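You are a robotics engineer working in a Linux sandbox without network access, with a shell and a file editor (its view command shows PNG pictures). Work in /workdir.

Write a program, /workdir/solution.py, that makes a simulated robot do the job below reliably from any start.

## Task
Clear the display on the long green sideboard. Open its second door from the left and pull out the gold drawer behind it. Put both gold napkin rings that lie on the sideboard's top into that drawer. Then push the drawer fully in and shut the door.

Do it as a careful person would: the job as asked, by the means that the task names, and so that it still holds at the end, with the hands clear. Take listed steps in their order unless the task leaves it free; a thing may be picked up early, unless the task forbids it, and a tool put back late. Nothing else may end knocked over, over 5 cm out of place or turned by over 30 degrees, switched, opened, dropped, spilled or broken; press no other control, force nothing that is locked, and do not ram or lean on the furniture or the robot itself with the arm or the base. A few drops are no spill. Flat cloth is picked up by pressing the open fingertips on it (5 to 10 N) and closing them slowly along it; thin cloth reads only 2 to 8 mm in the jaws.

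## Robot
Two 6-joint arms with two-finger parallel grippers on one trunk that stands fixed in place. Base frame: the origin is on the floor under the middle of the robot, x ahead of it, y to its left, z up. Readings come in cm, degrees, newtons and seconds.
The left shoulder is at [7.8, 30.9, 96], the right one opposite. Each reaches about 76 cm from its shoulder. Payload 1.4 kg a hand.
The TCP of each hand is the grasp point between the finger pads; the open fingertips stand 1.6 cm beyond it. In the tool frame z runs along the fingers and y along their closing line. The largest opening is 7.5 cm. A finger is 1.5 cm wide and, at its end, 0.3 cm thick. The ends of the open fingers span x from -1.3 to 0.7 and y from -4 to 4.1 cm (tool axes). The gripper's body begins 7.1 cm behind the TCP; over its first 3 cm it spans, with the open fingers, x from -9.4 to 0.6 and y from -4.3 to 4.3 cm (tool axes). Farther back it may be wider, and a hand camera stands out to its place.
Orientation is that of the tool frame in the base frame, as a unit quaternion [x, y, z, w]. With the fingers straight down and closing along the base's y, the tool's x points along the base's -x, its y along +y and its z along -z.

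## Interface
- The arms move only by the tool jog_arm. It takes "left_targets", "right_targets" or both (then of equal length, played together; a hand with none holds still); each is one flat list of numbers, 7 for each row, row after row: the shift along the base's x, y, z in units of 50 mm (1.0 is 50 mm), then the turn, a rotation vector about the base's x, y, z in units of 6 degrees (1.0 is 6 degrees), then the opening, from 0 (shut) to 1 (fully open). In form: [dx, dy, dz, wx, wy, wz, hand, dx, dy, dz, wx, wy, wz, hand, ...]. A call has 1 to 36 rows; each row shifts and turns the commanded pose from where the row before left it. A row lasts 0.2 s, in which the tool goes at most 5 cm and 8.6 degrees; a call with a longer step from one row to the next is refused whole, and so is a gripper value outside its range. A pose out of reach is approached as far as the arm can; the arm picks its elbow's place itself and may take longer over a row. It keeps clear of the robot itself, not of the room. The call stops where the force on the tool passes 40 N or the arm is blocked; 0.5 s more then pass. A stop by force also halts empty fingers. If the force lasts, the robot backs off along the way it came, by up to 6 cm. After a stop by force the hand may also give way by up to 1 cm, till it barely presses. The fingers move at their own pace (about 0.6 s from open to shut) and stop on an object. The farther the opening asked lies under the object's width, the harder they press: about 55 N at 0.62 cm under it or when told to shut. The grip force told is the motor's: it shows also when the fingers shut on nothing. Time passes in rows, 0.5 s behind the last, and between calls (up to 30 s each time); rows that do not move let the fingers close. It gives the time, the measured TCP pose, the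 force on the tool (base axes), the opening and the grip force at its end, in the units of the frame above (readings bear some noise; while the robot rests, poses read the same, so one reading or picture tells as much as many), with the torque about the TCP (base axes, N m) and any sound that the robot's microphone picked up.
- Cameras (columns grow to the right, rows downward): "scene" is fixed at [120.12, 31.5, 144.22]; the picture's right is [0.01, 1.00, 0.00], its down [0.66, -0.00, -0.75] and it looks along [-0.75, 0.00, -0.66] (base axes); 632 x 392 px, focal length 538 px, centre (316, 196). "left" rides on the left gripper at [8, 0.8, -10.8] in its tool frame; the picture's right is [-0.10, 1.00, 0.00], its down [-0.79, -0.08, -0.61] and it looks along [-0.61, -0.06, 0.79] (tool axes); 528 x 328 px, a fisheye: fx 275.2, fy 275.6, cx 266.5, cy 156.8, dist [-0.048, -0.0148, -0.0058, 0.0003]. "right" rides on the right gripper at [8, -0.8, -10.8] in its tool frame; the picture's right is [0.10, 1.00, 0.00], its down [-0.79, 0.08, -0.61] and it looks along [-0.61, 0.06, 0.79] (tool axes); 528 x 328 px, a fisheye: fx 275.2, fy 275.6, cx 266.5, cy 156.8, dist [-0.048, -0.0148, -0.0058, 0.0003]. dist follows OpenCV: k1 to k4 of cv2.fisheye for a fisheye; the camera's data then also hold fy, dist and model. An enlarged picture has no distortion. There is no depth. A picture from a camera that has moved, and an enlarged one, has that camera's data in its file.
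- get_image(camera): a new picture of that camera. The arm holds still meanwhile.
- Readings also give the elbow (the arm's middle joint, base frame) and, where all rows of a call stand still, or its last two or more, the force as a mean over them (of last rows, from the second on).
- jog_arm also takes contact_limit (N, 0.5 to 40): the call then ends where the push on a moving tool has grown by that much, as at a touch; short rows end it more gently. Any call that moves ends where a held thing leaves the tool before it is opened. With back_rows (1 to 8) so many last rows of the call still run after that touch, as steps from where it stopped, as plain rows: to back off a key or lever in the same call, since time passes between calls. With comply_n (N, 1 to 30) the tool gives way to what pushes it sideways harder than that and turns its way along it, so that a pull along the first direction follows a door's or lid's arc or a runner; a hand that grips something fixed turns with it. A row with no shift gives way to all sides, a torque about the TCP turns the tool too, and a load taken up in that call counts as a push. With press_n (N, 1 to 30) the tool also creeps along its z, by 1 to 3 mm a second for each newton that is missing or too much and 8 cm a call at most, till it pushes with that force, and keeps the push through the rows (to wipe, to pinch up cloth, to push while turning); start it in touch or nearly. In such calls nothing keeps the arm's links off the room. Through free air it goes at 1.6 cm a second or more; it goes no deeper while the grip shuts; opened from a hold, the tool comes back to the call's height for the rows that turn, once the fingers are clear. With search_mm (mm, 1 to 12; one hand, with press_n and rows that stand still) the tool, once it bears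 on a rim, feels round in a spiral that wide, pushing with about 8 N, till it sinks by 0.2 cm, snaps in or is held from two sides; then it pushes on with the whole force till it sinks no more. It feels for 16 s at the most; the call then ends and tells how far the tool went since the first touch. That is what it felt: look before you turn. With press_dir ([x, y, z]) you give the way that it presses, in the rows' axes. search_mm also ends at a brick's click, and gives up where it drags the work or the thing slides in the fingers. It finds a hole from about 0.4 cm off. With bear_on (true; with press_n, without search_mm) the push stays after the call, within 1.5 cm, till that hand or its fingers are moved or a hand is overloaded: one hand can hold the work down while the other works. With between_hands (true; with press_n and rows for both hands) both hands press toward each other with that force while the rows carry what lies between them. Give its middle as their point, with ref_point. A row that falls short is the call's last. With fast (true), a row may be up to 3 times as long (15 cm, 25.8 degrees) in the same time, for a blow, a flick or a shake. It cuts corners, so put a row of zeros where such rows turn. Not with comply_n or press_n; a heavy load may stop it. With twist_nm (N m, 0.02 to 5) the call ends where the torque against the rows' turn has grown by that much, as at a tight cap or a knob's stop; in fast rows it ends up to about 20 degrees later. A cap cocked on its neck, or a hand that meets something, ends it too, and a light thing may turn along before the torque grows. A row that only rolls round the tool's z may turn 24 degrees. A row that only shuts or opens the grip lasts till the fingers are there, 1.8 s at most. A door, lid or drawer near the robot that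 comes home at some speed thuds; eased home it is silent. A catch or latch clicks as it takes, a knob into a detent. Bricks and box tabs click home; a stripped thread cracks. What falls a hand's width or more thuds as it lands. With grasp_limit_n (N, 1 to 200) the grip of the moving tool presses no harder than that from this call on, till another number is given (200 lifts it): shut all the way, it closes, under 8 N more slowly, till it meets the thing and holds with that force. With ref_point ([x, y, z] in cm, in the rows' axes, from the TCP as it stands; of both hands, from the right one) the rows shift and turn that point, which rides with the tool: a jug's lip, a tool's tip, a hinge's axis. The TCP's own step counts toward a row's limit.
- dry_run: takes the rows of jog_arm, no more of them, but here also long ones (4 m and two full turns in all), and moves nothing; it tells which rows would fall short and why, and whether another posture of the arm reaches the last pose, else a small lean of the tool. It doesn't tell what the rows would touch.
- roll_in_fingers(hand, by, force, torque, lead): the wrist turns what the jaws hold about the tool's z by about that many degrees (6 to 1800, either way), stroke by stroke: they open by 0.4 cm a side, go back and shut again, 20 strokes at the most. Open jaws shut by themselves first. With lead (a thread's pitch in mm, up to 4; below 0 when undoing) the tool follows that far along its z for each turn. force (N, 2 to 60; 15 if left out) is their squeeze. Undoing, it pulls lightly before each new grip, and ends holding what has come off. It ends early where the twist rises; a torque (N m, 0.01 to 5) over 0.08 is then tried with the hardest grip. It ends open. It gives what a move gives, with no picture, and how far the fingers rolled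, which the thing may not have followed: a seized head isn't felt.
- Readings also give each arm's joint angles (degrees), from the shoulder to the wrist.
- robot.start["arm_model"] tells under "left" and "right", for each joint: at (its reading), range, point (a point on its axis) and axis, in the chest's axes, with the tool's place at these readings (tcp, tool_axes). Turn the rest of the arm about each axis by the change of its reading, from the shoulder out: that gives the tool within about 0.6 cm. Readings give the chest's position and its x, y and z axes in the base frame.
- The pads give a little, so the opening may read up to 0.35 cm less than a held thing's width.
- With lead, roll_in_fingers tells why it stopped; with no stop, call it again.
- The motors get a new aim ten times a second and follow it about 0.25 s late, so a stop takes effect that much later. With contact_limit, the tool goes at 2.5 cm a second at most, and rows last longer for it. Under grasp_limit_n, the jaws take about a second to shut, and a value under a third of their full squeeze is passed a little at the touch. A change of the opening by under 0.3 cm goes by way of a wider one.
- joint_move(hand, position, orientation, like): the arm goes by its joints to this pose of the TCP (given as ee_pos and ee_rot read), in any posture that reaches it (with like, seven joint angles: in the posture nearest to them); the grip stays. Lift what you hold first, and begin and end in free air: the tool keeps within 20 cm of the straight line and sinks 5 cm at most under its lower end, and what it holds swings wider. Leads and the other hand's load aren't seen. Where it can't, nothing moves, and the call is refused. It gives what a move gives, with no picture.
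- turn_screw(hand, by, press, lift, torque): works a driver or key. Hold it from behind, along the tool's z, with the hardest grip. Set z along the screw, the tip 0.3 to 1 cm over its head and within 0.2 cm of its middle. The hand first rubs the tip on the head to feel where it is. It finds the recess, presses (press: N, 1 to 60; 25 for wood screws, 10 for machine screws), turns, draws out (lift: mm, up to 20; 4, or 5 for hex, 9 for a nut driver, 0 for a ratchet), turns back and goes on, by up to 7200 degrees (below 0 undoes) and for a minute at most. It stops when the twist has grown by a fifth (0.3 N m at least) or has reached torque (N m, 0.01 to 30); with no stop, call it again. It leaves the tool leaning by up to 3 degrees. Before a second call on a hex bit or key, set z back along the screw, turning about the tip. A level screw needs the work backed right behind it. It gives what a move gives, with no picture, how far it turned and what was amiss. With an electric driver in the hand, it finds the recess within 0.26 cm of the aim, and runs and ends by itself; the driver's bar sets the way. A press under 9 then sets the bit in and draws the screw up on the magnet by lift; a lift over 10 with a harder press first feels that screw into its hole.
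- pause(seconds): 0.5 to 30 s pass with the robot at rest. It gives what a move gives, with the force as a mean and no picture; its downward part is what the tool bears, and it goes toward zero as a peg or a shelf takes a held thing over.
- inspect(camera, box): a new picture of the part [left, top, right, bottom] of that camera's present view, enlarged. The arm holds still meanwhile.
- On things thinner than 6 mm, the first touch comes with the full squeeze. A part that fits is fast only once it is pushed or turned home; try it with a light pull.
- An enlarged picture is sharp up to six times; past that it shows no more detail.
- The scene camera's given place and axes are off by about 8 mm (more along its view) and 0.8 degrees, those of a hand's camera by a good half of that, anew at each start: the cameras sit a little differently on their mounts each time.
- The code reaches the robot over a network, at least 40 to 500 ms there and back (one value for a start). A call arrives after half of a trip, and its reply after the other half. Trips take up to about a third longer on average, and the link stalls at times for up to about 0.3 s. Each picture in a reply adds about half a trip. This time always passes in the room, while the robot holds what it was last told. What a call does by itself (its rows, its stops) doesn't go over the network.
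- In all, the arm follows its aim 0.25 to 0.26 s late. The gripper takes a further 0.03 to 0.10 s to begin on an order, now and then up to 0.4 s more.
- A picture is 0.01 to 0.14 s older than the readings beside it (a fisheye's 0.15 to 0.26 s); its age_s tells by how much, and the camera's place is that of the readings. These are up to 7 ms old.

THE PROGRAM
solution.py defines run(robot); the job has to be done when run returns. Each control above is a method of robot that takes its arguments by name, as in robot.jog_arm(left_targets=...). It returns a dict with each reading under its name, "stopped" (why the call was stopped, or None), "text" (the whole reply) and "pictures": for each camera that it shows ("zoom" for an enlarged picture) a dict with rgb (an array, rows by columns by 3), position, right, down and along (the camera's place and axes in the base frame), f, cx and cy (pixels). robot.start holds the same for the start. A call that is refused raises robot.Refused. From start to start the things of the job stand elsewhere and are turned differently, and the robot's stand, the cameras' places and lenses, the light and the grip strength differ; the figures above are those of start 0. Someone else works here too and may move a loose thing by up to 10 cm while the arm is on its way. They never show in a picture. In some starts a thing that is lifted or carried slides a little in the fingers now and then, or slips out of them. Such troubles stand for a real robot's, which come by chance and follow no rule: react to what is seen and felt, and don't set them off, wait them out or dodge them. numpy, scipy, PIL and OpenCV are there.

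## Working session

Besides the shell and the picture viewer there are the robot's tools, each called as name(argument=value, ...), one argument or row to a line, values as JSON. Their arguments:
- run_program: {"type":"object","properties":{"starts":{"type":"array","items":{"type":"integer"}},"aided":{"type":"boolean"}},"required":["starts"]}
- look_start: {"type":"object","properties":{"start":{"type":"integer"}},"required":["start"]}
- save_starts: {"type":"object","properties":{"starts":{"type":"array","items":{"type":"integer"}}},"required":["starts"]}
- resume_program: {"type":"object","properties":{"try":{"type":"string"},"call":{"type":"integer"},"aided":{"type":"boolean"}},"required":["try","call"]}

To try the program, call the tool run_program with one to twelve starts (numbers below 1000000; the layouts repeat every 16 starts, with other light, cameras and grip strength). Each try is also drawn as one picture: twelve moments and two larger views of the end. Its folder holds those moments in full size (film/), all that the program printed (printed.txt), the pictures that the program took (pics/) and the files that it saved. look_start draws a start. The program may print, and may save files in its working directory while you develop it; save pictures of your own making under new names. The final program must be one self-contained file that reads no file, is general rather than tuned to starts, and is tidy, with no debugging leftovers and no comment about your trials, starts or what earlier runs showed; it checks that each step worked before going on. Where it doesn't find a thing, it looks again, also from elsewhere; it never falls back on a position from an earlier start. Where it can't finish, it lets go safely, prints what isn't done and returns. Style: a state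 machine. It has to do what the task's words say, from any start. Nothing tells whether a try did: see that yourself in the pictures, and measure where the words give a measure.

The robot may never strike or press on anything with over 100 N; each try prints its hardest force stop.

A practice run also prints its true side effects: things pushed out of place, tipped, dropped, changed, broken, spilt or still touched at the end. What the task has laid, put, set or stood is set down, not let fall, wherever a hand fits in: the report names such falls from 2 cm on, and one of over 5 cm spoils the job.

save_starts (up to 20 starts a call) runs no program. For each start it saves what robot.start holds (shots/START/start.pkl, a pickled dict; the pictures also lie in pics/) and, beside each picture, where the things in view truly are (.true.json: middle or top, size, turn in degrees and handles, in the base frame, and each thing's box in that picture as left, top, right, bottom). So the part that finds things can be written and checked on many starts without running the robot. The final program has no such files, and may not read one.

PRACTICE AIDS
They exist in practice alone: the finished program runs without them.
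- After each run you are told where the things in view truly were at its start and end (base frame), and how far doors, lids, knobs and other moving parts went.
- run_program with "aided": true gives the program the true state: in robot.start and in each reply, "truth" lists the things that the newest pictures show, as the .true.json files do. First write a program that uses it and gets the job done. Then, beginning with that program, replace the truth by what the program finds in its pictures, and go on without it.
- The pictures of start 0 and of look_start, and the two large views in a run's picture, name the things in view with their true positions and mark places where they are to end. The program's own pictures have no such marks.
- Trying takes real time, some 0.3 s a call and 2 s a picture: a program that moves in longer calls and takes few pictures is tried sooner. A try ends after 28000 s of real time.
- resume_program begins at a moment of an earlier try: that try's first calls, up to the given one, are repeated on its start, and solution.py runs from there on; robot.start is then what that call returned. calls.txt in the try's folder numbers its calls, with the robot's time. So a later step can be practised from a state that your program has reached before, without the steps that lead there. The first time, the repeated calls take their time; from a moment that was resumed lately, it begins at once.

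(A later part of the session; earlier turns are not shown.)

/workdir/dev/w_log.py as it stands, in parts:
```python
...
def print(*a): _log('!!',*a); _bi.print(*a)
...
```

run_program(
  starts=[990100,990101,990102,990103,990104,990105,990106,990107,990108,990109,990110,990111],
)

```text
start 990100: the program ran to its end; ended at 316 s after 150 calls; force stops 0; side effects: none; picture: runs/052_start990100/film.png
truly, at the start (base frame, cm): second sideboard door middle [55.8, 3.1, 48.4], turned to 0.0 degrees (shut 0.0, open 100.0); napkin ring middle [63.0, 12.2, 77.2], turned 92.0 degrees; napkin ring middle [41.5, 21.3, 77.2], turned 48.0 degrees; small marble obelisk middle [58.3, 35.7, 80.5], turned -45.0 degrees; left marble lamp middle [39.6, 54.0, 114.3], turned -45.0 degrees; tall glass vase middle [77.3, 20.6, 97.1], turned -45.0 degrees
truly, at the end (base frame, cm): second sideboard door middle [55.8, 3.1, 48.4], turned to 0.0 degrees (shut 0.0, open 100.0); left marble lamp middle [39.6, 54.0, 114.3], turned -45.0 degrees; left lamp price tag middle [43.7, 50.0, 111.6], turned to -0.0 degrees (shut -2.0, open 150.0); small marble obelisk middle [58.3, 35.7, 80.5], turned -45.0 degrees
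truly, parts that move: second sideboard door turns from 0 (shut) to 100 (open) degrees: 0 at the start, 0 to 87.5 on the way, 0 at the end; first sideboard door turns from 0 (shut) to 108 (open) degrees: 0 at the start, 0 to 0 on the way, 0 at the end; left lamp price tag turns from -2 (shut) to 150 (open) degrees: -0 at the start, -0 to -0 on the way, -0 at the end; coaster drawer slides from 0 (shut) to 280 (open) mm: 0 at the start, 0 to 239 on the way, -0 at the end; napkin drawer slides from 0 (shut) to 280 (open) mm: 0 at the start, 0 to 0 on the way, 0 at the end
pick_ring: the ring is not seen where it lay
The job is done.

start 990101: the program ran to its end; ended at 285 s after 165 calls; force stops 0; side effects: none; picture: runs/052_start990101/film.png
truly, at the start (base frame, cm): second sideboard door middle [62.9, 31.3, 48.4], turned to 0.0 degrees (shut 0.0, open 100.0); napkin ring middle [61.0, 51.6, 77.2], turned -98.0 degrees; napkin ring middle [54.7, 58.9, 77.2], turned 11.0 degrees
truly, at the end (base frame, cm): second sideboard door middle [62.9, 31.3, 48.4], turned to 0.0 degrees (shut 0.0, open 100.0)
truly, parts that move: second sideboard door turns from 0 (shut) to 100 (open) degrees: 0 at the start, 0 to 89.4 on the way, 0 at the end; first sideboard door turns from 0 (shut) to 108 (open) degrees: 0 at the start, 0 to 0 on the way, 0 at the end; coaster drawer slides from 0 (shut) to 280 (open) mm: 0 at the start, 0 to 241.4 on the way, -0 at the end; napkin drawer slides from 0 (shut) to 280 (open) mm: 0 at the start, 0 to 0 on the way, 0 at the end; left lamp price tag turns from -2 (shut) to 150 (open) degrees: -0 at the start, -0 to -0 on the way, -0 at the end
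stow_ring: the left arm was stopped (stopped in row 4 (left hand): the held thing left the tool; the commanded pose is now the measured one)
The job is done.

start 990102: the program ran to its end; ended at 320 s after 136 calls; force stops 0; side effects: none; picture: runs/052_start990102/film.png
truly, at the start (base frame, cm): second sideboard door middle [62.9, 17.2, 48.4], turned to 0.0 degrees (shut 0.0, open 100.0); napkin ring middle [55.9, 28.4, 77.2], turned -112.0 degrees; napkin ring middle [52.0, 46.7, 77.2], turned -54.0 degrees; small marble obelisk middle [53.4, 55.5, 80.5], turned -45.0 degrees; left lamp price tag middle [50.7, 64.1, 111.6], turned to -0.0 degrees (shut -2.0, open 150.0); left marble lamp middle [46.6, 68.2, 114.3], turned -45.0 degrees
truly, at the end (base frame, cm): second sideboard door middle [62.9, 17.2, 48.4], turned to 0.0 degrees (shut 0.0, open 100.0); small marble obelisk middle [53.4, 55.5, 80.5], turned -45.0 degrees; left marble lamp middle [46.6, 68.2, 114.3], turned -45.0 degrees; left lamp price tag middle [50.7, 64.1, 111.6], turned to -0.0 degrees (shut -2.0, open 150.0)
truly, parts that move: second sideboard door turns from 0 (shut) to 100 (open) degrees: 0 at the start, 0 to 91 on the way, 0 at the end; left lamp price tag turns from -2 (shut) to 150 (open) degrees: -0 at the start, -0 to -0 on the way, -0 at the end; first sideboard door turns from 0 (shut) to 108 (open) degrees: 0 at the start, 0 to 0 on the way, 0 at the end; coaster drawer slides from 0 (shut) to 280 (open) mm: 0 at the start, 0 to 228.6 on the way, -0 at the end; napkin drawer slides from 0 (shut) to 280 (open) mm: 0 at the start, 0 to 0 on the way, 0 at the end; third sideboard door turns from 0 (shut) to 100 (open) degrees: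 0 at the start, 0 to 0 on the way, 0 at the end
The job is done.

start 990103: the program ran to its end; ended at 287 s after 149 calls; force stops 0; side effects: none; picture: runs/052_start990103/film.png
truly, at the start (base frame, cm): second sideboard door middle [62.9, 17.2, 48.4], turned to 0.0 degrees (shut 0.0, open 100.0); napkin ring middle [61.4, 24.5, 77.2], turned -140.0 degrees; napkin ring middle [57.5, 40.5, 77.2], turned 6.0 degrees; left marble lamp middle [46.7, 68.2, 114.3], turned -45.0 degrees
truly, at the end (base frame, cm): second sideboard door middle [62.9, 17.2, 48.4], turned to 0.0 degrees (shut 0.0, open 100.0); left marble lamp middle [46.7, 68.2, 114.3], turned -45.0 degrees; left lamp price tag middle [50.7, 64.1, 111.6], turned to -0.0 degrees (shut -2.0, open 150.0)
truly, parts that move: second sideboard door turns from 0 (shut) to 100 (open) degrees: 0 at the start, 0 to 93.9 on the way, 0 at the end; first sideboard door turns from 0 (shut) to 108 (open) degrees: 0 at the start, 0 to 0 on the way, 0 at the end; coaster drawer slides from 0 (shut) to 280 (open) mm: 0 at the start, 0 to 228.6 on the way, -0 at the end; left lamp price tag turns from -2 (shut) to 150 (open) degrees: -0 at the start, -0 to -0 on the way, -0 at the end; napkin drawer slides from 0 (shut) to 280 (open) mm: 0 at the start, 0 to 0 on the way, 0 at the end
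pull_door_ajar: the left arm was stopped (fell short)
The job is done.

start 990104: the program ran to its end; ended at 329 s after 147 calls; force stops 0; side effects: none; picture: runs/052_start990104/film.png
truly, at the start (base frame, cm): second sideboard door middle [62.9, 24.3, 48.4], turned to 0.0 degrees (shut 0.0, open 100.0); napkin ring middle [62.3, 43.5, 77.2], turned -145.0 degrees; napkin ring middle [53.3, 52.5, 77.2], turned 69.0 degrees; small marble obelisk middle [55.1, 60.9, 80.5], turned -45.0 degrees; left marble lamp middle [46.7, 75.2, 114.3], turned -45.0 degrees; left lamp price tag middle [50.7, 71.2, 111.6], turned to -0.0 degrees (shut -2.0, open 150.0)
truly, at the end (base frame, cm): second sideboard door middle [62.9, 24.3, 48.4], turned to 0.0 degrees (shut 0.0, open 100.0); small marble obelisk middle [55.1, 60.9, 80.5], turned -45.0 degrees
truly, parts that move: second sideboard door turns from 0 (shut) to 100 (open) degrees: 0 at the start, 0 to 89.3 on the way, 0 at the end; left lamp price tag turns from -2 (shut) to 150 (open) degrees: -0 at the start, -0 to -0 on the way, -0 at the end; first sideboard door turns from 0 (shut) to 108 (open) degrees: 0 at the start, 0 to 0 on the way, 0 at the end; coaster drawer slides from 0 (shut) to 280 (open) mm: 0 at the start, 0 to 239.5 on the way, -0 at the end; napkin drawer slides from 0 (shut) to 280 (open) mm: 0 at the start, 0 to 0 on the way, 0 at the end; third sideboard door turns from 0 (shut) to 100 (open) degrees: 0 at the start, 0 to 0 on the way, 0 at the end
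pick_ring: the ring is not seen where it lay
The job is done.

start 990105: the program ran to its end; ended at 328 s after 144 calls; force stops 0; side effects: none; picture: runs/052_start990105/film.png
truly, at the start (base frame, cm): second sideboard door middle [52.3, 46.7, 48.4], turned to 0.0 degrees (shut 0.0, open 100.0); napkin ring middle [35.1, 61.0, 77.2], turned 141.0 degrees; napkin ring middle [26.6, 64.3, 77.2], turned 42.0 degrees; small marble obelisk middle [17.2, 67.0, 80.5], turned 0.0 degrees; tall glass vase middle [55.1, 74.3, 97.1], turned 0.0 degrees; left marble lamp middle [4.8, 71.2, 114.3], turned 0.0 degrees
truly, at the end (base frame, cm): second sideboard door middle [52.3, 46.6, 48.4], turned to 0.0 degrees (shut 0.0, open 100.0); small marble obelisk middle [17.2, 67.0, 80.5], turned 0.0 degrees; left marble lamp middle [4.8, 71.2, 114.3], turned 0.0 degrees; left lamp price tag middle [10.5, 71.2, 111.6], turned to -0.0 degrees (shut -2.0, open 150.0)
truly, parts that move: second sideboard door turns from 0 (shut) to 100 (open) degrees: 0 at the start, 0 to 88.6 on the way, 0 at the end; first sideboard door turns from 0 (shut) to 108 (open) degrees: 0 at the start, 0 to 0 on the way, 0 at the end; coaster drawer slides from 0 (shut) to 280 (open) mm: 0 at the start, 0 to 239.2 on the way, 0 at the end; napkin drawer slides from 0 (shut) to 280 (open) mm: 0 at the start, 0 to 0 on the way, 0 at the end; left lamp price tag turns from -2 (shut) to 150 (open) degrees: -0 at the start, -0 to -0 on the way, -0 at the end; third sideboard door turns from 0 (shut) to 100 (open) degrees: 0 at the start, 0 to 0 on the way, 0 at the end
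The job is done.

start 990106: the program ran to its end; ended at 291 s after 145 calls; force stops 0; side effects: none; picture: runs/052_start990106/film.png
truly, at the start (base frame, cm): second sideboard door middle [66.7, -2.3, 48.4], turned to 0.0 degrees (shut 0.0, open 100.0); napkin ring middle [73.6, 2.0, 77.2], turned 128.0 degrees; napkin ring middle [78.8, 27.2, 77.2], turned -45.0 degrees
truly, at the end (base frame, cm): second sideboard door middle [66.6, -2.3, 48.4], turned to 0.0 degrees (shut 0.0, open 100.0)
truly, parts that move: second sideboard door turns from 0 (shut) to 100 (open) degrees: 0 at the start, 0 to 89.3 on the way, 0 at the end; first sideboard door turns from 0 (shut) to 108 (open) degrees: 0 at the start, 0 to 0 on the way, 0 at the end; coaster drawer slides from 0 (shut) to 280 (open) mm: 0 at the start, 0 to 233.3 on the way, -0 at the end; napkin drawer slides from 0 (shut) to 280 (open) mm: 0 at the start, 0 to 0 on the way, 0 at the end; left lamp price tag turns from -2 (shut) to 150 (open) degrees: -0 at the start, -0 to -0 on the way, -0 at the end; third sideboard door turns from 0 (shut) to 100 (open) degrees: 0 at the start, 0 to 0 on the way, 0 at the end
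The job is done.

start 990107: the program ran to its end; ended at 304 s after 143 calls; force stops 0; side effects: none; picture: runs/052_start990107/film.png
truly, at the start (base frame, cm): second sideboard door middle [59.4, 27.8, 48.4], turned to 0.0 degrees (shut 0.0, open 100.0); napkin ring middle [72.3, 28.0, 77.2], turned 138.0 degrees; napkin ring middle [61.0, 42.0, 77.2], turned 31.0 degrees
truly, at the end (base frame, cm): second sideboard door middle [59.4, 27.8, 48.4], turned to 0.0 degrees (shut 0.0, open 100.0)
truly, parts that move: second sideboard door turns from 0 (shut) to 100 (open) degrees: 0 at the start, 0 to 88.5 on the way, 0 at the end; first sideboard door turns from 0 (shut) to 108 (open) degrees: 0 at the start, 0 to 0 on the way, 0 at the end; left lamp price tag turns from -2 (shut) to 150 (open) degrees: -0 at the start, -0 to -0 on the way, -0 at the end; napkin drawer slides from 0 (shut) to 280 (open) mm: 0 at the start, 0 to 0 on the way, 0 at the end; coaster drawer slides from 0 (shut) to 280 (open) mm: 0 at the start, 0 to 235.3 on the way, -0 at the end
The job is done.

start 990108: the program ran to its end; ended at 267 s after 136 calls; force stops 0; side effects: none; picture: runs/052_start990108/film.png
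truly, at the start (base frame, cm): second sideboard door middle [62.9, 24.3, 48.4], turned to 0.0 degrees (shut 0.0, open 100.0); napkin ring middle [58.2, 48.2, 77.2], turned -159.0 degrees; napkin ring middle [48.8, 53.3, 77.2], turned 141.0 degrees; left marble lamp middle [46.7, 75.2, 114.3], turned -45.0 degrees; small marble obelisk middle [54.9, 61.0, 80.5], turned -45.0 degrees; left lamp price tag middle [50.7, 71.2, 111.6], turned to -0.0 degrees (shut -2.0, open 150.0)
truly, at the end (base frame, cm): second sideboard door middle [62.9, 24.3, 48.4], turned to 0.0 degrees (shut 0.0, open 100.0); small marble obelisk middle [54.9, 61.0, 80.5], turned -45.0 degrees
truly, parts that move: second sideboard door turns from 0 (shut) to 100 (open) degrees: 0 at the start, 0 to 90.1 on the way, 0 at the end; left lamp price tag turns from -2 (shut) to 150 (open) degrees: -0 at the start, -0 to -0 on the way, -0 at the end; first sideboard door turns from 0 (shut) to 108 (open) degrees: 0 at the start, 0 to 0 on the way, 0 at the end; napkin drawer slides from 0 (shut) to 280 (open) mm: 0 at the start, 0 to 0 on the way, 0 at the end; coaster drawer slides from 0 (shut) to 280 (open) mm: 0 at the start, 0 to 235.6 on the way, -0 at the end
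The job is done.

start 990109: the program ran to its end; ended at 340 s after 183 calls; force stops 0; side effects: none; picture: runs/052_start990109/film.png
truly, at the start (base frame, cm): second sideboard door middle [62.9, 17.2, 48.4], turned to 0.0 degrees (shut 0.0, open 100.0); napkin ring middle [71.3, 26.0, 77.2], turned 42.0 degrees; napkin ring middle [70.6, 16.8, 77.2], turned -65.0 degrees
truly, at the end (base frame, cm): second sideboard door middle [62.9, 17.2, 48.4], turned to 0.0 degrees (shut 0.0, open 100.0); left marble lamp middle [46.7, 68.2, 114.3], turned -45.0 degrees; left lamp price tag middle [50.7, 64.1, 111.6], turned to -0.0 degrees (shut -2.0, open 150.0)
truly, parts that move: second sideboard door turns from 0 (shut) to 100 (open) degrees: 0 at the start, 0 to 88.2 on the way, 0 at the end; left lamp price tag turns from -2 (shut) to 150 (open) degrees: -0 at the start, -0 to -0 on the way, -0 at the end; first sideboard door turns from 0 (shut) to 108 (open) degrees: 0 at the start, 0 to 0 on the way, 0 at the end; napkin drawer slides from 0 (shut) to 280 (open) mm: 0 at the start, 0 to 0 on the way, 0 at the end; coaster drawer slides from 0 (shut) to 280 (open) mm: 0 at the start, 0 to 235.5 on the way, -0 at the end
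stow_ring: the left arm was stopped (stopped in row 10 (left hand): the held thing left the tool; the commanded pose is now the measured one)
The job is done.

start 990110: the program ran to its end; ended at 299 s after 154 calls; force stops 0; side effects: none; picture: runs/052_start990110/film.png
truly, at the start (base frame, cm): second sideboard door middle [62.9, 24.3, 48.4], turned to 0.0 degrees (shut 0.0, open 100.0); napkin ring middle [61.9, 40.4, 77.2], turned -154.0 degrees; napkin ring middle [50.3, 53.2, 77.2], turned -31.0 degrees
truly, at the end (base frame, cm): second sideboard door middle [62.9, 24.3, 48.4], turned to 0.0 degrees (shut 0.0, open 100.0); small marble obelisk middle [52.5, 63.4, 80.5], turned -45.0 degrees
truly, parts that move: second sideboard door turns from 0 (shut) to 100 (open) degrees: 0 at the start, 0 to 87.4 on the way, 0 at the end; first sideboard door turns from 0 (shut) to 108 (open) degrees: 0 at the start, 0 to 0 on the way, 0 at the end; napkin drawer slides from 0 (shut) to 280 (open) mm: 0 at the start, 0 to 0 on the way, 0 at the end; coaster drawer slides from 0 (shut) to 280 (open) mm: 0 at the start, 0 to 240.4 on the way, 0.4 at the end; left lamp price tag turns from -2 (shut) to 150 (open) degrees: -0 at the start, -0 to -0 on the way, -0 at the end
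The job is done.

start 990111: the program ran to its end; ended at 351 s after 167 calls; force stops 0; side effects: none; picture: runs/052_start990111/film.png
truly, at the start (base frame, cm): second sideboard door middle [55.8, 10.2, 48.4], turned to 0.0 degrees (shut 0.0, open 100.0); napkin ring middle [66.4, 13.7, 77.2], turned -26.0 degrees; napkin ring middle [56.3, 14.4, 77.2], turned 63.0 degrees; small marble obelisk middle [61.0, 33.8, 80.5], turned -45.0 degrees; left marble lamp middle [39.6, 61.1, 114.3], turned -45.0 degrees; tall glass vase middle [77.3, 27.7, 97.1], turned -45.0 degrees
truly, at the end (base frame, cm): second sideboard door middle [55.8, 10.2, 48.4], turned to 0.0 degrees (shut 0.0, open 100.0); left marble lamp middle [39.6, 61.1, 114.3], turned -45.0 degrees; left lamp price tag middle [43.6, 57.1, 111.6], turned to -0.0 degrees (shut -2.0, open 150.0); small marble obelisk middle [61.0, 33.8, 80.5], turned -45.0 degrees
truly, parts that move: second sideboard door turns from 0 (shut) to 100 (open) degrees: 0 at the start, 0 to 90.9 on the way, 0 at the end; first sideboard door turns from 0 (shut) to 108 (open) degrees: 0 at the start, 0 to 0 on the way, 0 at the end; left lamp price tag turns from -2 (shut) to 150 (open) degrees: -0 at the start, -0 to -0 on the way, -0 at the end; coaster drawer slides from 0 (shut) to 280 (open) mm: 0 at the start, 0 to 237.5 on the way, -0 at the end; napkin drawer slides from 0 (shut) to 280 (open) mm: 0 at the start, 0 to 0 on the way, 0 at the end
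stow_ring: the left arm was stopped (stopped in row 2 (left hand): the held thing left the tool; the commanded pose is now the measured one)
The job is done.
```

```bash
cd /workdir && cat dev/last.py && python3 dev/last.py runs/052_*
```

```text
# montage: each run's last hand picture of the open drawer, beside the film's last moment
import sys,glob,json,cv2,numpy as np
tiles=[]
for r in sys.argv[1:]:
    L=[(f,json.load(open(f))) for f in sorted(glob.glob(r+'/pics/*.json')) if 'true' not in f and 'scene' not in f]
    k=max(i for i,(f,j) in enumerate(L) if j['position'][2]<72)
    while L[k][1]['position'][2]<72: k-=1
    a=cv2.resize(cv2.imread(L[k][0][:-5]+'.png'),(264,164),interpolation=cv2.INTER_AREA)
    b=cv2.resize(cv2.imread(sorted(glob.glob(r+'/film/*.png'))[-1]),(264,164),interpolation=cv2.INTER_AREA)
    t=np.hstack([a,b]); cv2.putText(t,r.split('start')[1],(3,14),0,0.5,(0,255,255),1); tiles.append(t)
while len(tiles)%3: tiles.append(0*tiles[0])
cv2.imwrite('v/a.png',np.vstack([np.hstack(tiles[i:i+3]) for i in range(0,len(tiles),3)]))
```

View /workdir/v/a.png

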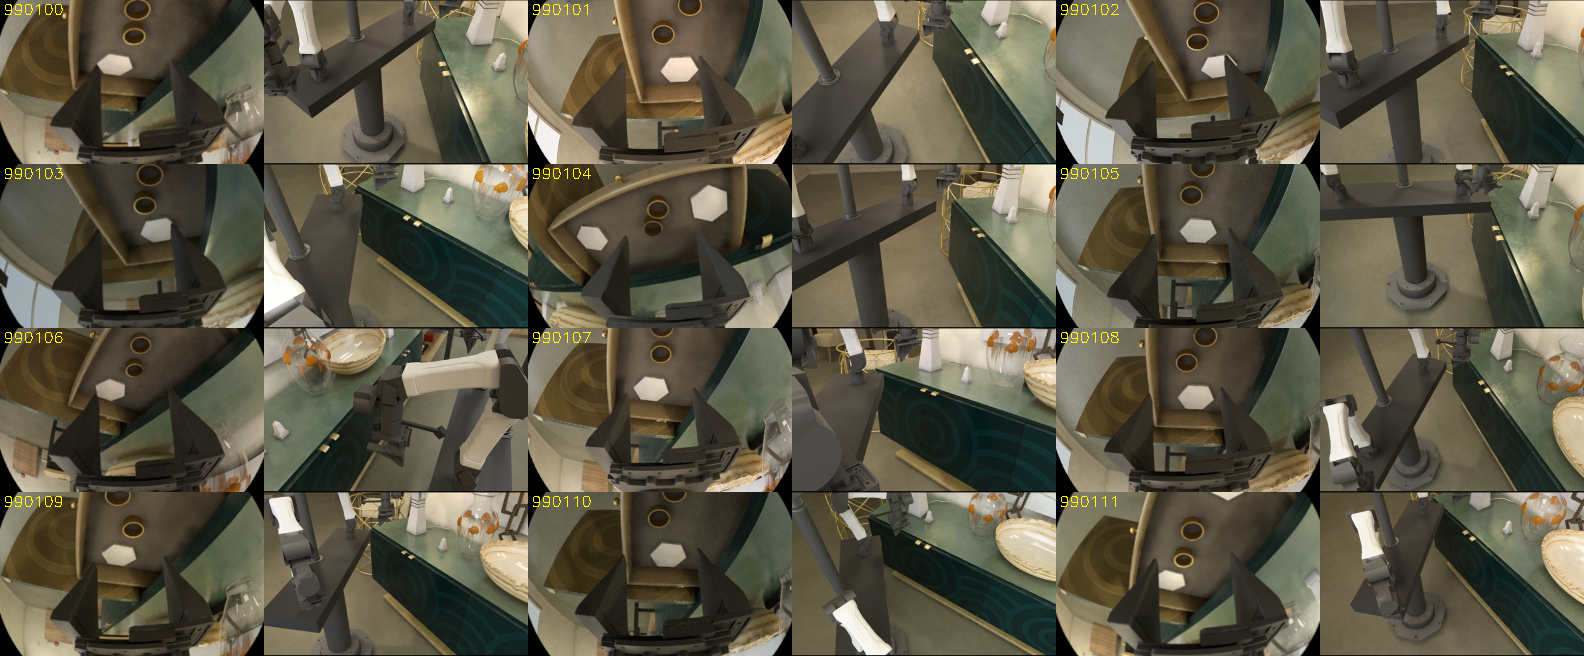

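run_program(
  starts=[991200,991201,991202,991203,991204,991205,991206,991207,991208,991209,991210,991211],
)

```text
start 991200: the program ran to its end; ended at 279 s after 146 calls; force stops 0; side effects: none; picture: runs/053_start991200/film.png
truly, at the start (base frame, cm): second sideboard door middle [57.3, 61.7, 48.4], turned to 0.0 degrees (shut 0.0, open 100.0); napkin ring middle [34.4, 69.8, 77.2], turned -10.0 degrees; napkin ring middle [27.8, 76.1, 77.2], turned 69.0 degrees; left marble lamp middle [9.8, 86.2, 114.3], turned 0.0 degrees; small marble obelisk middle [19.3, 82.0, 80.5], turned 0.0 degrees
truly, at the end (base frame, cm): second sideboard door middle [57.3, 61.6, 48.4], turned to 0.0 degrees (shut 0.0, open 100.0)
truly, parts that move: second sideboard door turns from 0 (shut) to 100 (open) degrees: 0 at the start, 0 to 82.9 on the way, 0 at the end; first sideboard door turns from 0 (shut) to 108 (open) degrees: 0 at the start, 0 to 0 on the way, 0 at the end; coaster drawer slides from 0 (shut) to 280 (open) mm: 0 at the start, 0 to 205.3 on the way, -0 at the end; napkin drawer slides from 0 (shut) to 280 (open) mm: 0 at the start, 0 to 0 on the way, 0 at the end; left lamp price tag turns from -2 (shut) to 150 (open) degrees: -0 at the start, -0 to -0 on the way, -0 at the end
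The job is done.

start 991201: the program ran to its end; ended at 263 s after 148 calls; force stops 0; side effects: none; picture: runs/053_start991201/film.png
truly, at the start (base frame, cm): second sideboard door middle [62.9, 31.3, 48.4], turned to 0.0 degrees (shut 0.0, open 100.0); napkin ring middle [67.1, 40.8, 77.2], turned -19.0 degrees; napkin ring middle [55.8, 57.9, 77.2], turned -105.0 degrees
truly, at the end (base frame, cm): second sideboard door middle [62.9, 31.3, 48.4], turned to 0.0 degrees (shut 0.0, open 100.0)
truly, parts that move: second sideboard door turns from 0 (shut) to 100 (open) degrees: 0 at the start, 0 to 90.2 on the way, 0 at the end; first sideboard door turns from 0 (shut) to 108 (open) degrees: 0 at the start, 0 to 0 on the way, 0 at the end; coaster drawer slides from 0 (shut) to 280 (open) mm: 0 at the start, 0 to 238.7 on the way, -0 at the end; napkin drawer slides from 0 (shut) to 280 (open) mm: 0 at the start, 0 to 0 on the way, 0 at the end; left lamp price tag turns from -2 (shut) to 150 (open) degrees: -0 at the start, -0 to -0 on the way, -0 at the end
pick_ring: the ring is not seen where it lay
The job is done.

start 991202: the program ran to its end; ended at 339 s after 157 calls; force stops 0; side effects: none; picture: runs/053_start991202/film.png
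truly, at the start (base frame, cm): second sideboard door middle [55.8, 10.1, 48.4], turned to 0.0 degrees (shut 0.0, open 100.0); napkin ring middle [55.2, 29.1, 77.2], turned 59.0 degrees; napkin ring middle [37.4, 38.0, 77.2], turned -140.0 degrees; small marble obelisk middle [51.8, 42.9, 80.5], turned -45.0 degrees; left lamp price tag middle [43.7, 57.0, 111.6], turned to -0.0 degrees (shut -2.0, open 150.0)
truly, at the end (base frame, cm): second sideboard door middle [55.8, 10.1, 48.4], turned to 0.0 degrees (shut 0.0, open 100.0); left marble lamp middle [39.6, 61.1, 114.3], turned -45.0 degrees; left lamp price tag middle [43.7, 57.0, 111.6], turned to -0.0 degrees (shut -2.0, open 150.0); small marble obelisk middle [51.8, 42.9, 80.5], turned -45.0 degrees
truly, parts that move: second sideboard door turns from 0 (shut) to 100 (open) degrees: 0 at the start, 0 to 85.6 on the way, 0 at the end; left lamp price tag turns from -2 (shut) to 150 (open) degrees: -0 at the start, -0 to -0 on the way, -0 at the end; first sideboard door turns from 0 (shut) to 108 (open) degrees: 0 at the start, 0 to 0 on the way, 0 at the end; napkin drawer slides from 0 (shut) to 280 (open) mm: 0 at the start, 0 to 0 on the way, 0 at the end; coaster drawer slides from 0 (shut) to 280 (open) mm: 0 at the start, 0 to 252.6 on the way, -0 at the end
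The job is done.

start 991203: the program ran to its end; ended at 323 s after 149 calls; force stops 0; side effects: none; picture: runs/053_start991203/film.png
truly, at the start (base frame, cm): second sideboard door middle [55.8, 3.1, 48.4], turned to 0.0 degrees (shut 0.0, open 100.0); napkin ring middle [60.4, 14.4, 77.2], turned -127.0 degrees; napkin ring middle [50.3, 17.2, 77.2], turned -36.0 degrees; left lamp price tag middle [43.7, 50.0, 111.6], turned to -0.0 degrees (shut -2.0, open 150.0); small marble obelisk middle [58.8, 36.1, 80.5], turned -45.0 degrees; left marble lamp middle [39.6, 54.0, 114.3], turned -45.0 degrees
truly, at the end (base frame, cm): second sideboard door middle [55.8, 3.1, 48.4], turned to 0.0 degrees (shut 0.0, open 100.0); left marble lamp middle [39.6, 54.0, 114.3], turned -45.0 degrees; left lamp price tag middle [43.7, 50.0, 111.6], turned to -0.0 degrees (shut -2.0, open 150.0); small marble obelisk middle [58.8, 36.1, 80.5], turned -45.0 degrees
truly, parts that move: second sideboard door turns from 0 (shut) to 100 (open) degrees: 0 at the start, 0 to 89 on the way, 0 at the end; left lamp price tag turns from -2 (shut) to 150 (open) degrees: -0 at the start, -0 to -0 on the way, -0 at the end; first sideboard door turns from 0 (shut) to 108 (open) degrees: 0 at the start, 0 to 0 on the way, 0 at the end; coaster drawer slides from 0 (shut) to 280 (open) mm: 0 at the start, 0 to 241.6 on the way, -0 at the end; napkin drawer slides from 0 (shut) to 280 (open) mm: 0 at the start, 0 to 0 on the way, 0 at the end
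pick_ring: the ring is not seen where it lay
The job is done.

start 991204: the program ran to its end; ended at 283 s after 141 calls; force stops 0; side effects: none; picture: runs/053_start991204/film.png
truly, at the start (base frame, cm): second sideboard door middle [55.8, 3.1, 48.4], turned to 0.0 degrees (shut 0.0, open 100.0); napkin ring middle [63.0, 12.2, 77.2], turned 92.0 degrees; napkin ring middle [41.5, 21.3, 77.2], turned 48.0 degrees; small marble obelisk middle [58.3, 35.7, 80.5], turned -45.0 degrees; left marble lamp middle [39.6, 54.0, 114.3], turned -45.0 degrees; tall glass vase middle [77.3, 20.6, 97.1], turned -45.0 degrees
truly, at the end (base frame, cm): second sideboard door middle [55.8, 3.1, 48.4], turned to 0.0 degrees (shut 0.0, open 100.0); left marble lamp middle [39.6, 54.0, 114.3], turned -45.0 degrees; left lamp price tag middle [43.7, 50.0, 111.6], turned to -0.0 degrees (shut -2.0, open 150.0); small marble obelisk middle [58.3, 35.7, 80.5], turned -45.0 degrees
truly, parts that move: second sideboard door turns from 0 (shut) to 100 (open) degrees: 0 at the start, 0 to 89 on the way, 0 at the end; first sideboard door turns from 0 (shut) to 108 (open) degrees: 0 at the start, 0 to 0 on the way, 0 at the end; left lamp price tag turns from -2 (shut) to 150 (open) degrees: -0 at the start, -0 to -0 on the way, -0 at the end; napkin drawer slides from 0 (shut) to 280 (open) mm: 0 at the start, 0 to 0 on the way, 0 at the end; coaster drawer slides from 0 (shut) to 280 (open) mm: 0 at the start, 0 to 242.1 on the way, -0 at the end
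The job is done.

start 991205: the program ran to its end; ended at 299 s after 140 calls; force stops 0; side effects: none; picture: runs/053_start991205/film.png
truly, at the start (base frame, cm): second sideboard door middle [62.9, 31.3, 48.4], turned to 0.0 degrees (shut 0.0, open 100.0); napkin ring middle [61.0, 51.6, 77.2], turned -98.0 degrees; napkin ring middle [54.7, 58.9, 77.2], turned 11.0 degrees
truly, at the end (base frame, cm): second sideboard door middle [62.9, 31.3, 48.4], turned to 0.0 degrees (shut 0.0, open 100.0)
truly, parts that move: second sideboard door turns from 0 (shut) to 100 (open) degrees: 0 at the start, 0 to 89.6 on the way, 0 at the end; first sideboard door turns from 0 (shut) to 108 (open) degrees: 0 at the start, 0 to 0 on the way, 0 at the end; coaster drawer slides from 0 (shut) to 280 (open) mm: 0 at the start, 0 to 241.4 on the way, -0 at the end; left lamp price tag turns from -2 (shut) to 150 (open) degrees: -0 at the start, -0 to -0 on the way, -0 at the end; napkin drawer slides from 0 (shut) to 280 (open) mm: 0 at the start, 0 to 0 on the way, 0 at the end
The job is done.

start 991206: the program ran to its end; ended at 309 s after 135 calls; force stops 0; side effects: napkin ring tipped; napkin ring was dropped, not set down; napkin ring was let fall 15 cm into its place; picture: runs/053_start991206/film.png
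truly, at the start (base frame, cm): second sideboard door middle [62.9, 17.2, 48.4], turned to 0.0 degrees (shut 0.0, open 100.0); napkin ring middle [55.9, 28.4, 77.2], turned -112.0 degrees; napkin ring middle [52.0, 46.7, 77.2], turned -54.0 degrees; small marble obelisk middle [53.4, 55.5, 80.5], turned -45.0 degrees; left marble lamp middle [46.6, 68.2, 114.3], turned -45.0 degrees; left lamp price tag middle [50.7, 64.1, 111.6], turned to -0.0 degrees (shut -2.0, open 150.0)
truly, at the end (base frame, cm): second sideboard door middle [62.9, 17.2, 48.4], turned to 0.0 degrees (shut 0.0, open 100.0); small marble obelisk middle [53.4, 55.5, 80.5], turned -45.0 degrees; left marble lamp middle [46.6, 68.2, 114.3], turned -45.0 degrees; left lamp price tag middle [50.7, 64.1, 111.6], turned to -0.0 degrees (shut -2.0, open 150.0)
truly, parts that move: second sideboard door turns from 0 (shut) to 100 (open) degrees: 0 at the start, 0 to 90.3 on the way, 0 at the end; left lamp price tag turns from -2 (shut) to 150 (open) degrees: -0 at the start, -0 to -0 on the way, -0 at the end; first sideboard door turns from 0 (shut) to 108 (open) degrees: 0 at the start, 0 to 0 on the way, 0 at the end; coaster drawer slides from 0 (shut) to 280 (open) mm: 0 at the start, 0 to 234.3 on the way, -0 at the end; napkin drawer slides from 0 (shut) to 280 (open) mm: 0 at the start, 0 to 0 on the way, 0 at the end; third sideboard door turns from 0 (shut) to 100 (open) degrees: 0 at the start, 0 to 0 on the way, 0 at the end
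stow_ring: the left arm was stopped (stopped in row 15 (left hand): the held thing left the tool; the commanded pose is now the measured one)
a ring has fallen into the drawer and cannot be picked up again
Not done: set both rings down in the drawer

start 991207: the program ran to its end; ended at 313 s after 138 calls; force stops 0; side effects: none; picture: runs/053_start991207/film.png
truly, at the start (base frame, cm): second sideboard door middle [62.9, 17.2, 48.4], turned to 0.0 degrees (shut 0.0, open 100.0); napkin ring middle [61.4, 24.6, 77.2], turned -140.0 degrees; napkin ring middle [57.5, 40.5, 77.2], turned 6.0 degrees; left marble lamp middle [46.6, 68.2, 114.3], turned -45.0 degrees; small marble obelisk middle [66.6, 51.1, 80.5], turned -45.0 degrees
truly, at the end (base frame, cm): second sideboard door middle [62.9, 17.2, 48.4], turned to 0.0 degrees (shut 0.0, open 100.0); left marble lamp middle [46.6, 68.2, 114.3], turned -45.0 degrees; left lamp price tag middle [50.7, 64.1, 111.6], turned to -0.0 degrees (shut -2.0, open 150.0)
truly, parts that move: second sideboard door turns from 0 (shut) to 100 (open) degrees: 0 at the start, 0 to 91.2 on the way, 0 at the end; left lamp price tag turns from -2 (shut) to 150 (open) degrees: -0 at the start, -0 to -0 on the way, -0 at the end; first sideboard door turns from 0 (shut) to 108 (open) degrees: 0 at the start, 0 to 0 on the way, 0 at the end; coaster drawer slides from 0 (shut) to 280 (open) mm: 0 at the start, 0 to 228.8 on the way, -0 at the end; napkin drawer slides from 0 (shut) to 280 (open) mm: 0 at the start, 0 to 0 on the way, 0 at the end; third sideboard door turns from 0 (shut) to 100 (open) degrees: 0 at the start, 0 to 0 on the way, 0 at the end
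The job is done.

start 991208: the program ran to its end; ended at 248 s after 135 calls; force stops 0; side effects: none; picture: runs/053_start991208/film.png
truly, at the start (base frame, cm): second sideboard door middle [62.9, 24.3, 48.4], turned to 0.0 degrees (shut 0.0, open 100.0); napkin ring middle [62.3, 43.5, 77.2], turned -145.0 degrees; napkin ring middle [53.3, 52.5, 77.2], turned 69.0 degrees; small marble obelisk middle [55.1, 60.9, 80.5], turned -45.0 degrees; left marble lamp middle [46.7, 75.2, 114.3], turned -45.0 degrees
truly, at the end (base frame, cm): second sideboard door middle [62.9, 24.3, 48.4], turned to 0.0 degrees (shut 0.0, open 100.0); small marble obelisk middle [55.1, 60.9, 80.5], turned -45.0 degrees
truly, parts that move: second sideboard door turns from 0 (shut) to 100 (open) degrees: 0 at the start, 0 to 89.7 on the way, 0 at the end; first sideboard door turns from 0 (shut) to 108 (open) degrees: 0 at the start, 0 to 0 on the way, 0 at the end; napkin drawer slides from 0 (shut) to 280 (open) mm: 0 at the start, 0 to 0 on the way, 0 at the end; coaster drawer slides from 0 (shut) to 280 (open) mm: 0 at the start, 0 to 236.5 on the way, -0 at the end; left lamp price tag turns from -2 (shut) to 150 (open) degrees: -0 at the start, -0 to -0 on the way, -0 at the end; third sideboard door turns from 0 (shut) to 100 (open) degrees: 0 at the start, 0 to 0 on the way, 0 at the end
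The job is done.

start 991209: the program ran to its end; ended at 325 s after 172 calls; force stops 0; side effects: none; picture: runs/053_start991209/film.png
truly, at the start (base frame, cm): second sideboard door middle [52.3, 46.7, 48.4], turned to 0.0 degrees (shut 0.0, open 100.0); napkin ring middle [35.1, 61.0, 77.2], turned 141.0 degrees; napkin ring middle [26.6, 64.3, 77.2], turned 42.0 degrees; small marble obelisk middle [17.2, 67.0, 80.5], turned 0.0 degrees; left lamp price tag middle [10.5, 71.2, 111.6], turned to -0.0 degrees (shut -2.0, open 150.0); left marble lamp middle [4.8, 71.2, 114.3], turned 0.0 degrees
truly, at the end (base frame, cm): second sideboard door middle [52.3, 46.6, 48.4], turned to 0.0 degrees (shut 0.0, open 100.0); small marble obelisk middle [17.2, 67.0, 80.5], turned 0.0 degrees; left marble lamp middle [4.8, 71.2, 114.3], turned 0.0 degrees; left lamp price tag middle [10.5, 71.2, 111.6], turned to -0.0 degrees (shut -2.0, open 150.0)
truly, parts that move: second sideboard door turns from 0 (shut) to 100 (open) degrees: 0 at the start, 0 to 88.4 on the way, 0 at the end; left lamp price tag turns from -2 (shut) to 150 (open) degrees: -0 at the start, -0 to -0 on the way, -0 at the end; first sideboard door turns from 0 (shut) to 108 (open) degrees: 0 at the start, 0 to 0 on the way, 0 at the end; coaster drawer slides from 0 (shut) to 280 (open) mm: 0 at the start, 0 to 240.5 on the way, 0.5 at the end; napkin drawer slides from 0 (shut) to 280 (open) mm: 0 at the start, 0 to 0 on the way, 0 at the end; third sideboard door turns from 0 (shut) to 100 (open) degrees: 0 at the start, 0 to 0 on the way, 0 at the end
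pick_ring: the ring is not seen where it lay
stow_ring: the left arm was stopped (stopped in row 10 (left hand): the held thing left the tool; the commanded pose is now the measured one)
The job is done.

start 991210: the program ran to its end; ended at 295 s after 156 calls; force stops 1, the hardest at 40 N; side effects: none; picture: runs/053_start991210/film.png
truly, at the start (base frame, cm): second sideboard door middle [66.7, -2.3, 48.4], turned to 0.0 degrees (shut 0.0, open 100.0); napkin ring middle [73.6, 2.0, 77.2], turned 128.0 degrees; napkin ring middle [78.8, 27.2, 77.2], turned -45.0 degrees
truly, at the end (base frame, cm): second sideboard door middle [66.6, -2.3, 48.4], turned to 0.0 degrees (shut 0.0, open 100.0)
truly, parts that move: second sideboard door turns from 0 (shut) to 100 (open) degrees: 0 at the start, 0 to 89.8 on the way, 0 at the end; first sideboard door turns from 0 (shut) to 108 (open) degrees: 0 at the start, 0 to 0 on the way, 0 at the end; coaster drawer slides from 0 (shut) to 280 (open) mm: 0 at the start, 0 to 231.6 on the way, -0 at the end; napkin drawer slides from 0 (shut) to 280 (open) mm: 0 at the start, 0 to 0 on the way, 0 at the end; left lamp price tag turns from -2 (shut) to 150 (open) degrees: -0 at the start, -0 to -0 on the way, -0 at the end; third sideboard door turns from 0 (shut) to 100 (open) degrees: 0 at the start, 0 to 0 on the way, 0 at the end
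pick_ring: the ring is not seen where it lay
The job is done.

start 991211: the program ran to its end; ended at 336 s after 145 calls; force stops 0; side effects: none; picture: runs/053_start991211/film.png
truly, at the start (base frame, cm): second sideboard door middle [59.4, 27.8, 48.4], turned to 0.0 degrees (shut 0.0, open 100.0); napkin ring middle [72.3, 28.0, 77.2], turned 138.0 degrees; napkin ring middle [61.0, 42.0, 77.2], turned 31.0 degrees
truly, at the end (base frame, cm): second sideboard door middle [59.4, 27.8, 48.4], turned to 0.0 degrees (shut 0.0, open 100.0)
truly, parts that move: second sideboard door turns from 0 (shut) to 100 (open) degrees: 0 at the start, 0 to 89.5 on the way, 0 at the end; first sideboard door turns from 0 (shut) to 108 (open) degrees: 0 at the start, 0 to 0 on the way, 0 at the end; napkin drawer slides from 0 (shut) to 280 (open) mm: 0 at the start, 0 to 0 on the way, 0 at the end; coaster drawer slides from 0 (shut) to 280 (open) mm: 0 at the start, 0 to 236.2 on the way, -0 at the end; left lamp price tag turns from -2 (shut) to 150 (open) degrees: -0 at the start, -0 to -0 on the way, -0 at the end
The job is done.
```

```bash
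cd /workdir && python3 dev/last.py runs/053_* && cmp solution.py dev/final_5.py && echo same; ls runs/053_start991210; grep -n -i -E "force|40" runs/053_start991210/calls.txt | grep -v -E "^[0-9]+:[0-9]+ [0-9.]+ s [a-z_]+$" | head
```

```text
same
calls.txt
film
film.png
pics
printed.txt
solution.py
```

View /workdir/v/a.png

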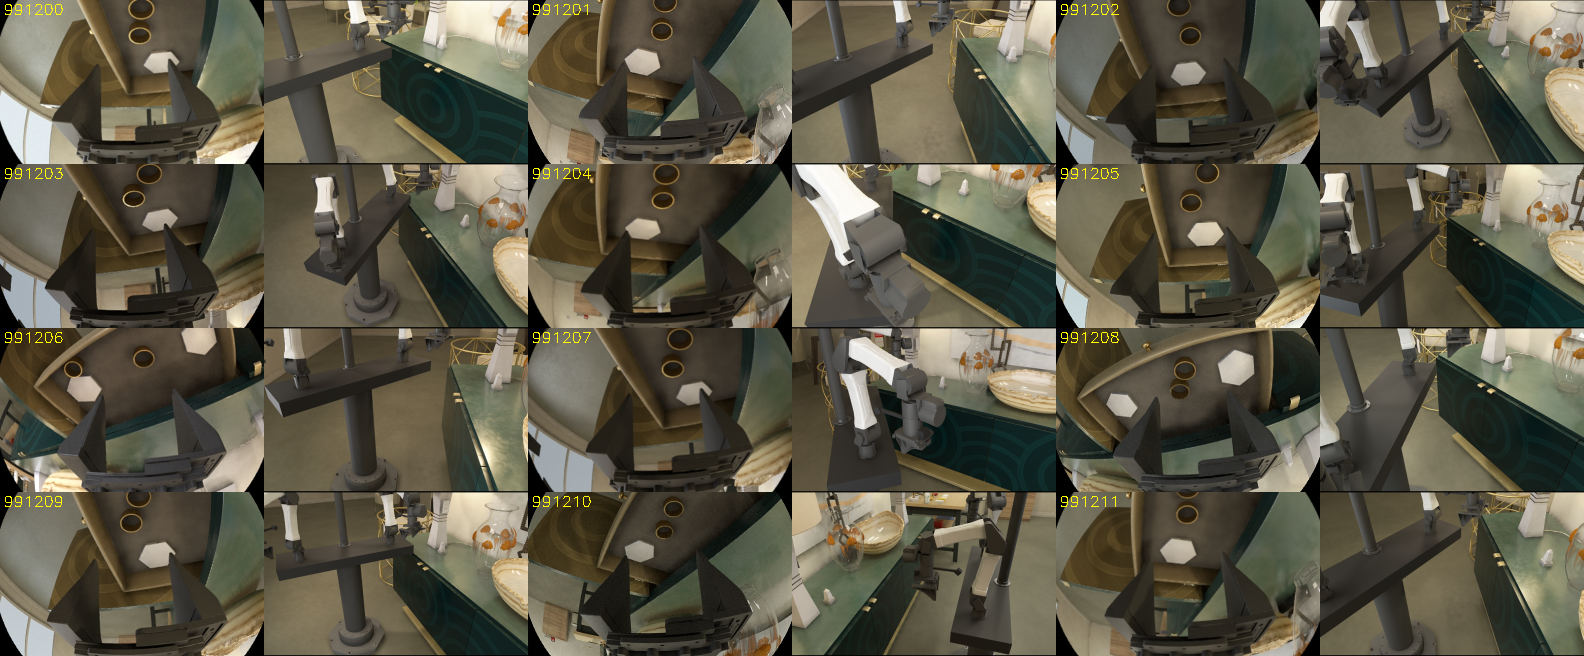

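View /workdir/runs/053_start991210/film.png

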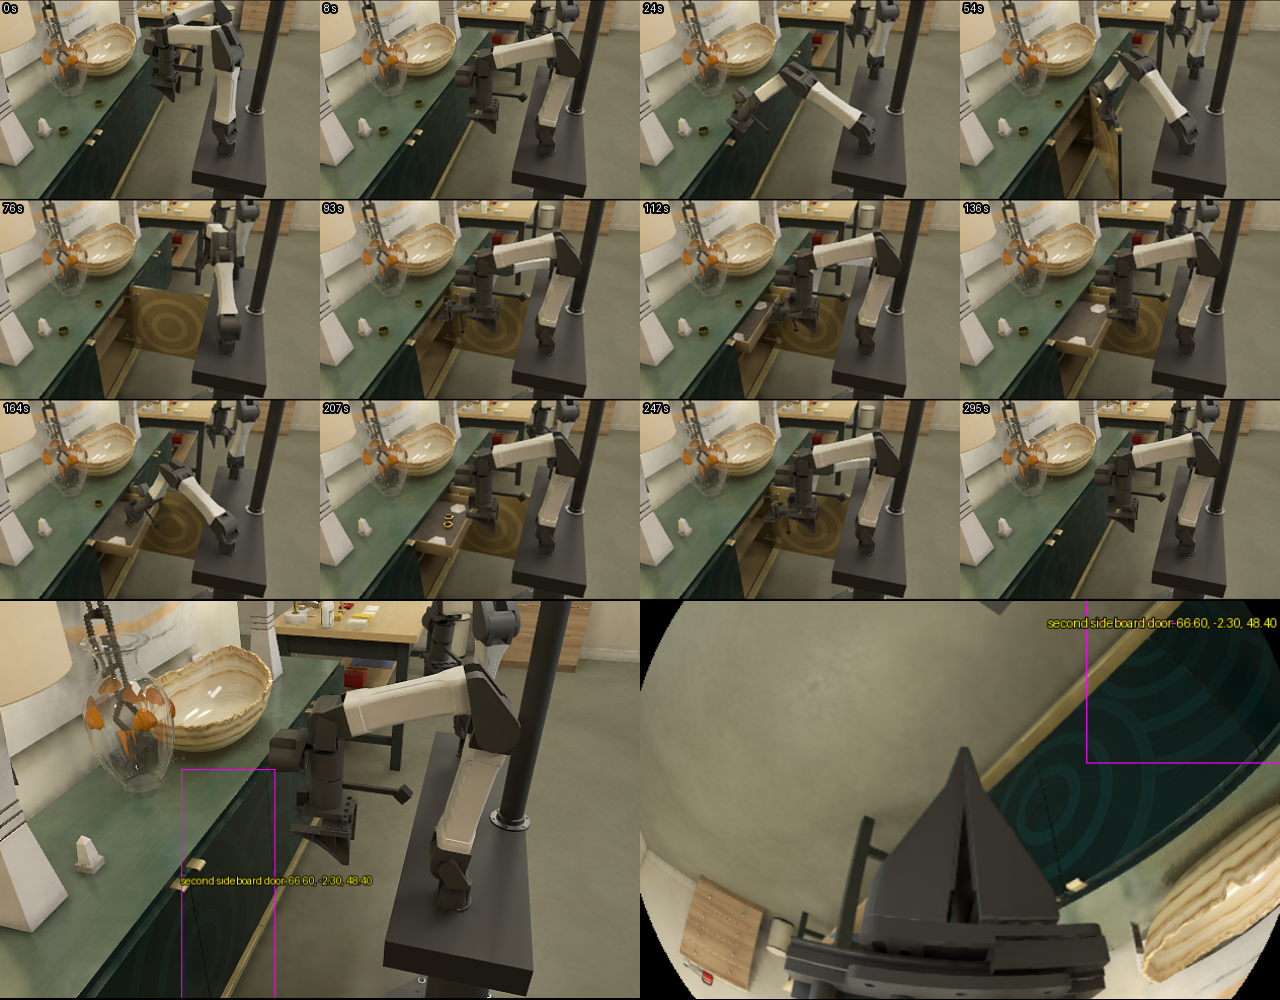

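```bash
cd /workdir && cat > solution.py <<'E'
def run(robot):
    print(robot.start["text"][-900:])
E
awk '{printf "%s:%s:%s ", $1,$2,substr($4,1,3)}' runs/053_start991210/calls.txt; cat runs/053_start991210/printed.txt
```

```text
1:1.1:pau 2:1.2:get 3:4.8:jog 4:6.4:jog 5:7.5:pau 6:7.6:get 7:10.6:jog 8:11.7:pau 9:11.8:get 10:13.2:jog 11:14.2:pau 12:14.4:get 13:16.4:jog 14:17.2:jog 15:18.3:pau 16:18.4:get 17:19.8:jog 18:20.6:jog 19:21.5:jog 20:22.3:jog 21:23.7:jog 22:25.1:jog 23:26.8:jog 24:31.4:jog 25:33.6:jog 26:35.7:jog 27:37.3:jog 28:38.4:pau 29:38.5:get 30:43.4:jog 31:44.2:jog 32:47.5:jog 33:48.3:jog 34:53.9:jog 35:57.9:jog 36:62.5:jog 37:66.3:jog 38:70.1:jog 39:72.3:jog 40:75.7:jog 41:76.8:pau 42:76.9:get 43:81.5:jog 44:88.2:jog 45:89.3:pau 46:89.4:get 47:91.5:jog 48:92.3:jog 49:93.4:pau 50:93.5:get 51:94.9:jog 52:96.1:jog 53:97.4:jog 54:98.6:jog 55:99.8:jog 56:100.9:pau 57:101.0:get 58:102.2:jog 59:103.6:jog 60:104.9:jog 61:106.3:jog 62:108.2:jog 63:110.0:jog 64:111.8:jog 65:113.6:jog 66:115.4:jog 67:117.2:jog 68:118.6:jog 69:120.2:jog 70:121.3:pau 71:121.5:get 72:123.2:jog 73:126.2:jog 74:127.3:pau 75:127.4:get 76:129.7:pau 77:129.8:get 78:135.8:jog 79:139.2:jog 80:140.3:pau 81:140.4:get 82:141.7:pau 83:141.8:get 84:144.0:jog 85:145.1:pau 86:145.2:get 87:146.4:jog 88:147.5:pau 89:147.6:get 90:149.2:jog 91:150.1:jog 92:150.9:jog 93:151.7:jog 94:152.8:pau 95:152.9:get 96:155.3:jog 97:156.7:jog 98:158.6:jog 99:164.2:jog 100:166.1:jog 101:167.5:jog 102:169.7:jog 103:171.6:jog 104:172.7:pau 105:172.8:get 106:174.2:pau 107:174.3:get 108:178.0:jog 109:179.1:pau 110:179.2:get 111:180.8:jog 112:181.6:jog 113:182.7:pau 114:182.8:get 115:185.1:jog 116:186.5:jog 117:188.4:jog 118:192.2:jog 119:194.0:jog 120:195.4:jog 121:197.7:jog 122:200.7:jog 123:201.8:pau 124:201.9:get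 125:203.3:pau 126:203.4:get 127:206.9:jog 128:212.5:jog 129:214.1:jog 130:221.5:jog 131:227.7:jog 132:229.9:jog 133:231.8:jog 134:234.0:jog 135:235.8:jog 136:237.8:jog 137:239.6:jog 138:242.3:jog 139:243.7:jog 140:244.6:jog 141:245.7:pau 142:245.8:get 143:247.2:jog 144:255.5:jog 145:258.7:jog 146:261.7:jog 147:264.8:jog 148:270.4:jog 149:274.4:jog 150:279.8:jog 151:282.0:jog 152:287.4:jog 153:290.3:jog 154:291.4:pau 155:291.5:get 156:294.5:jog pick_ring: the ring is not seen where it lay
The job is done.
```

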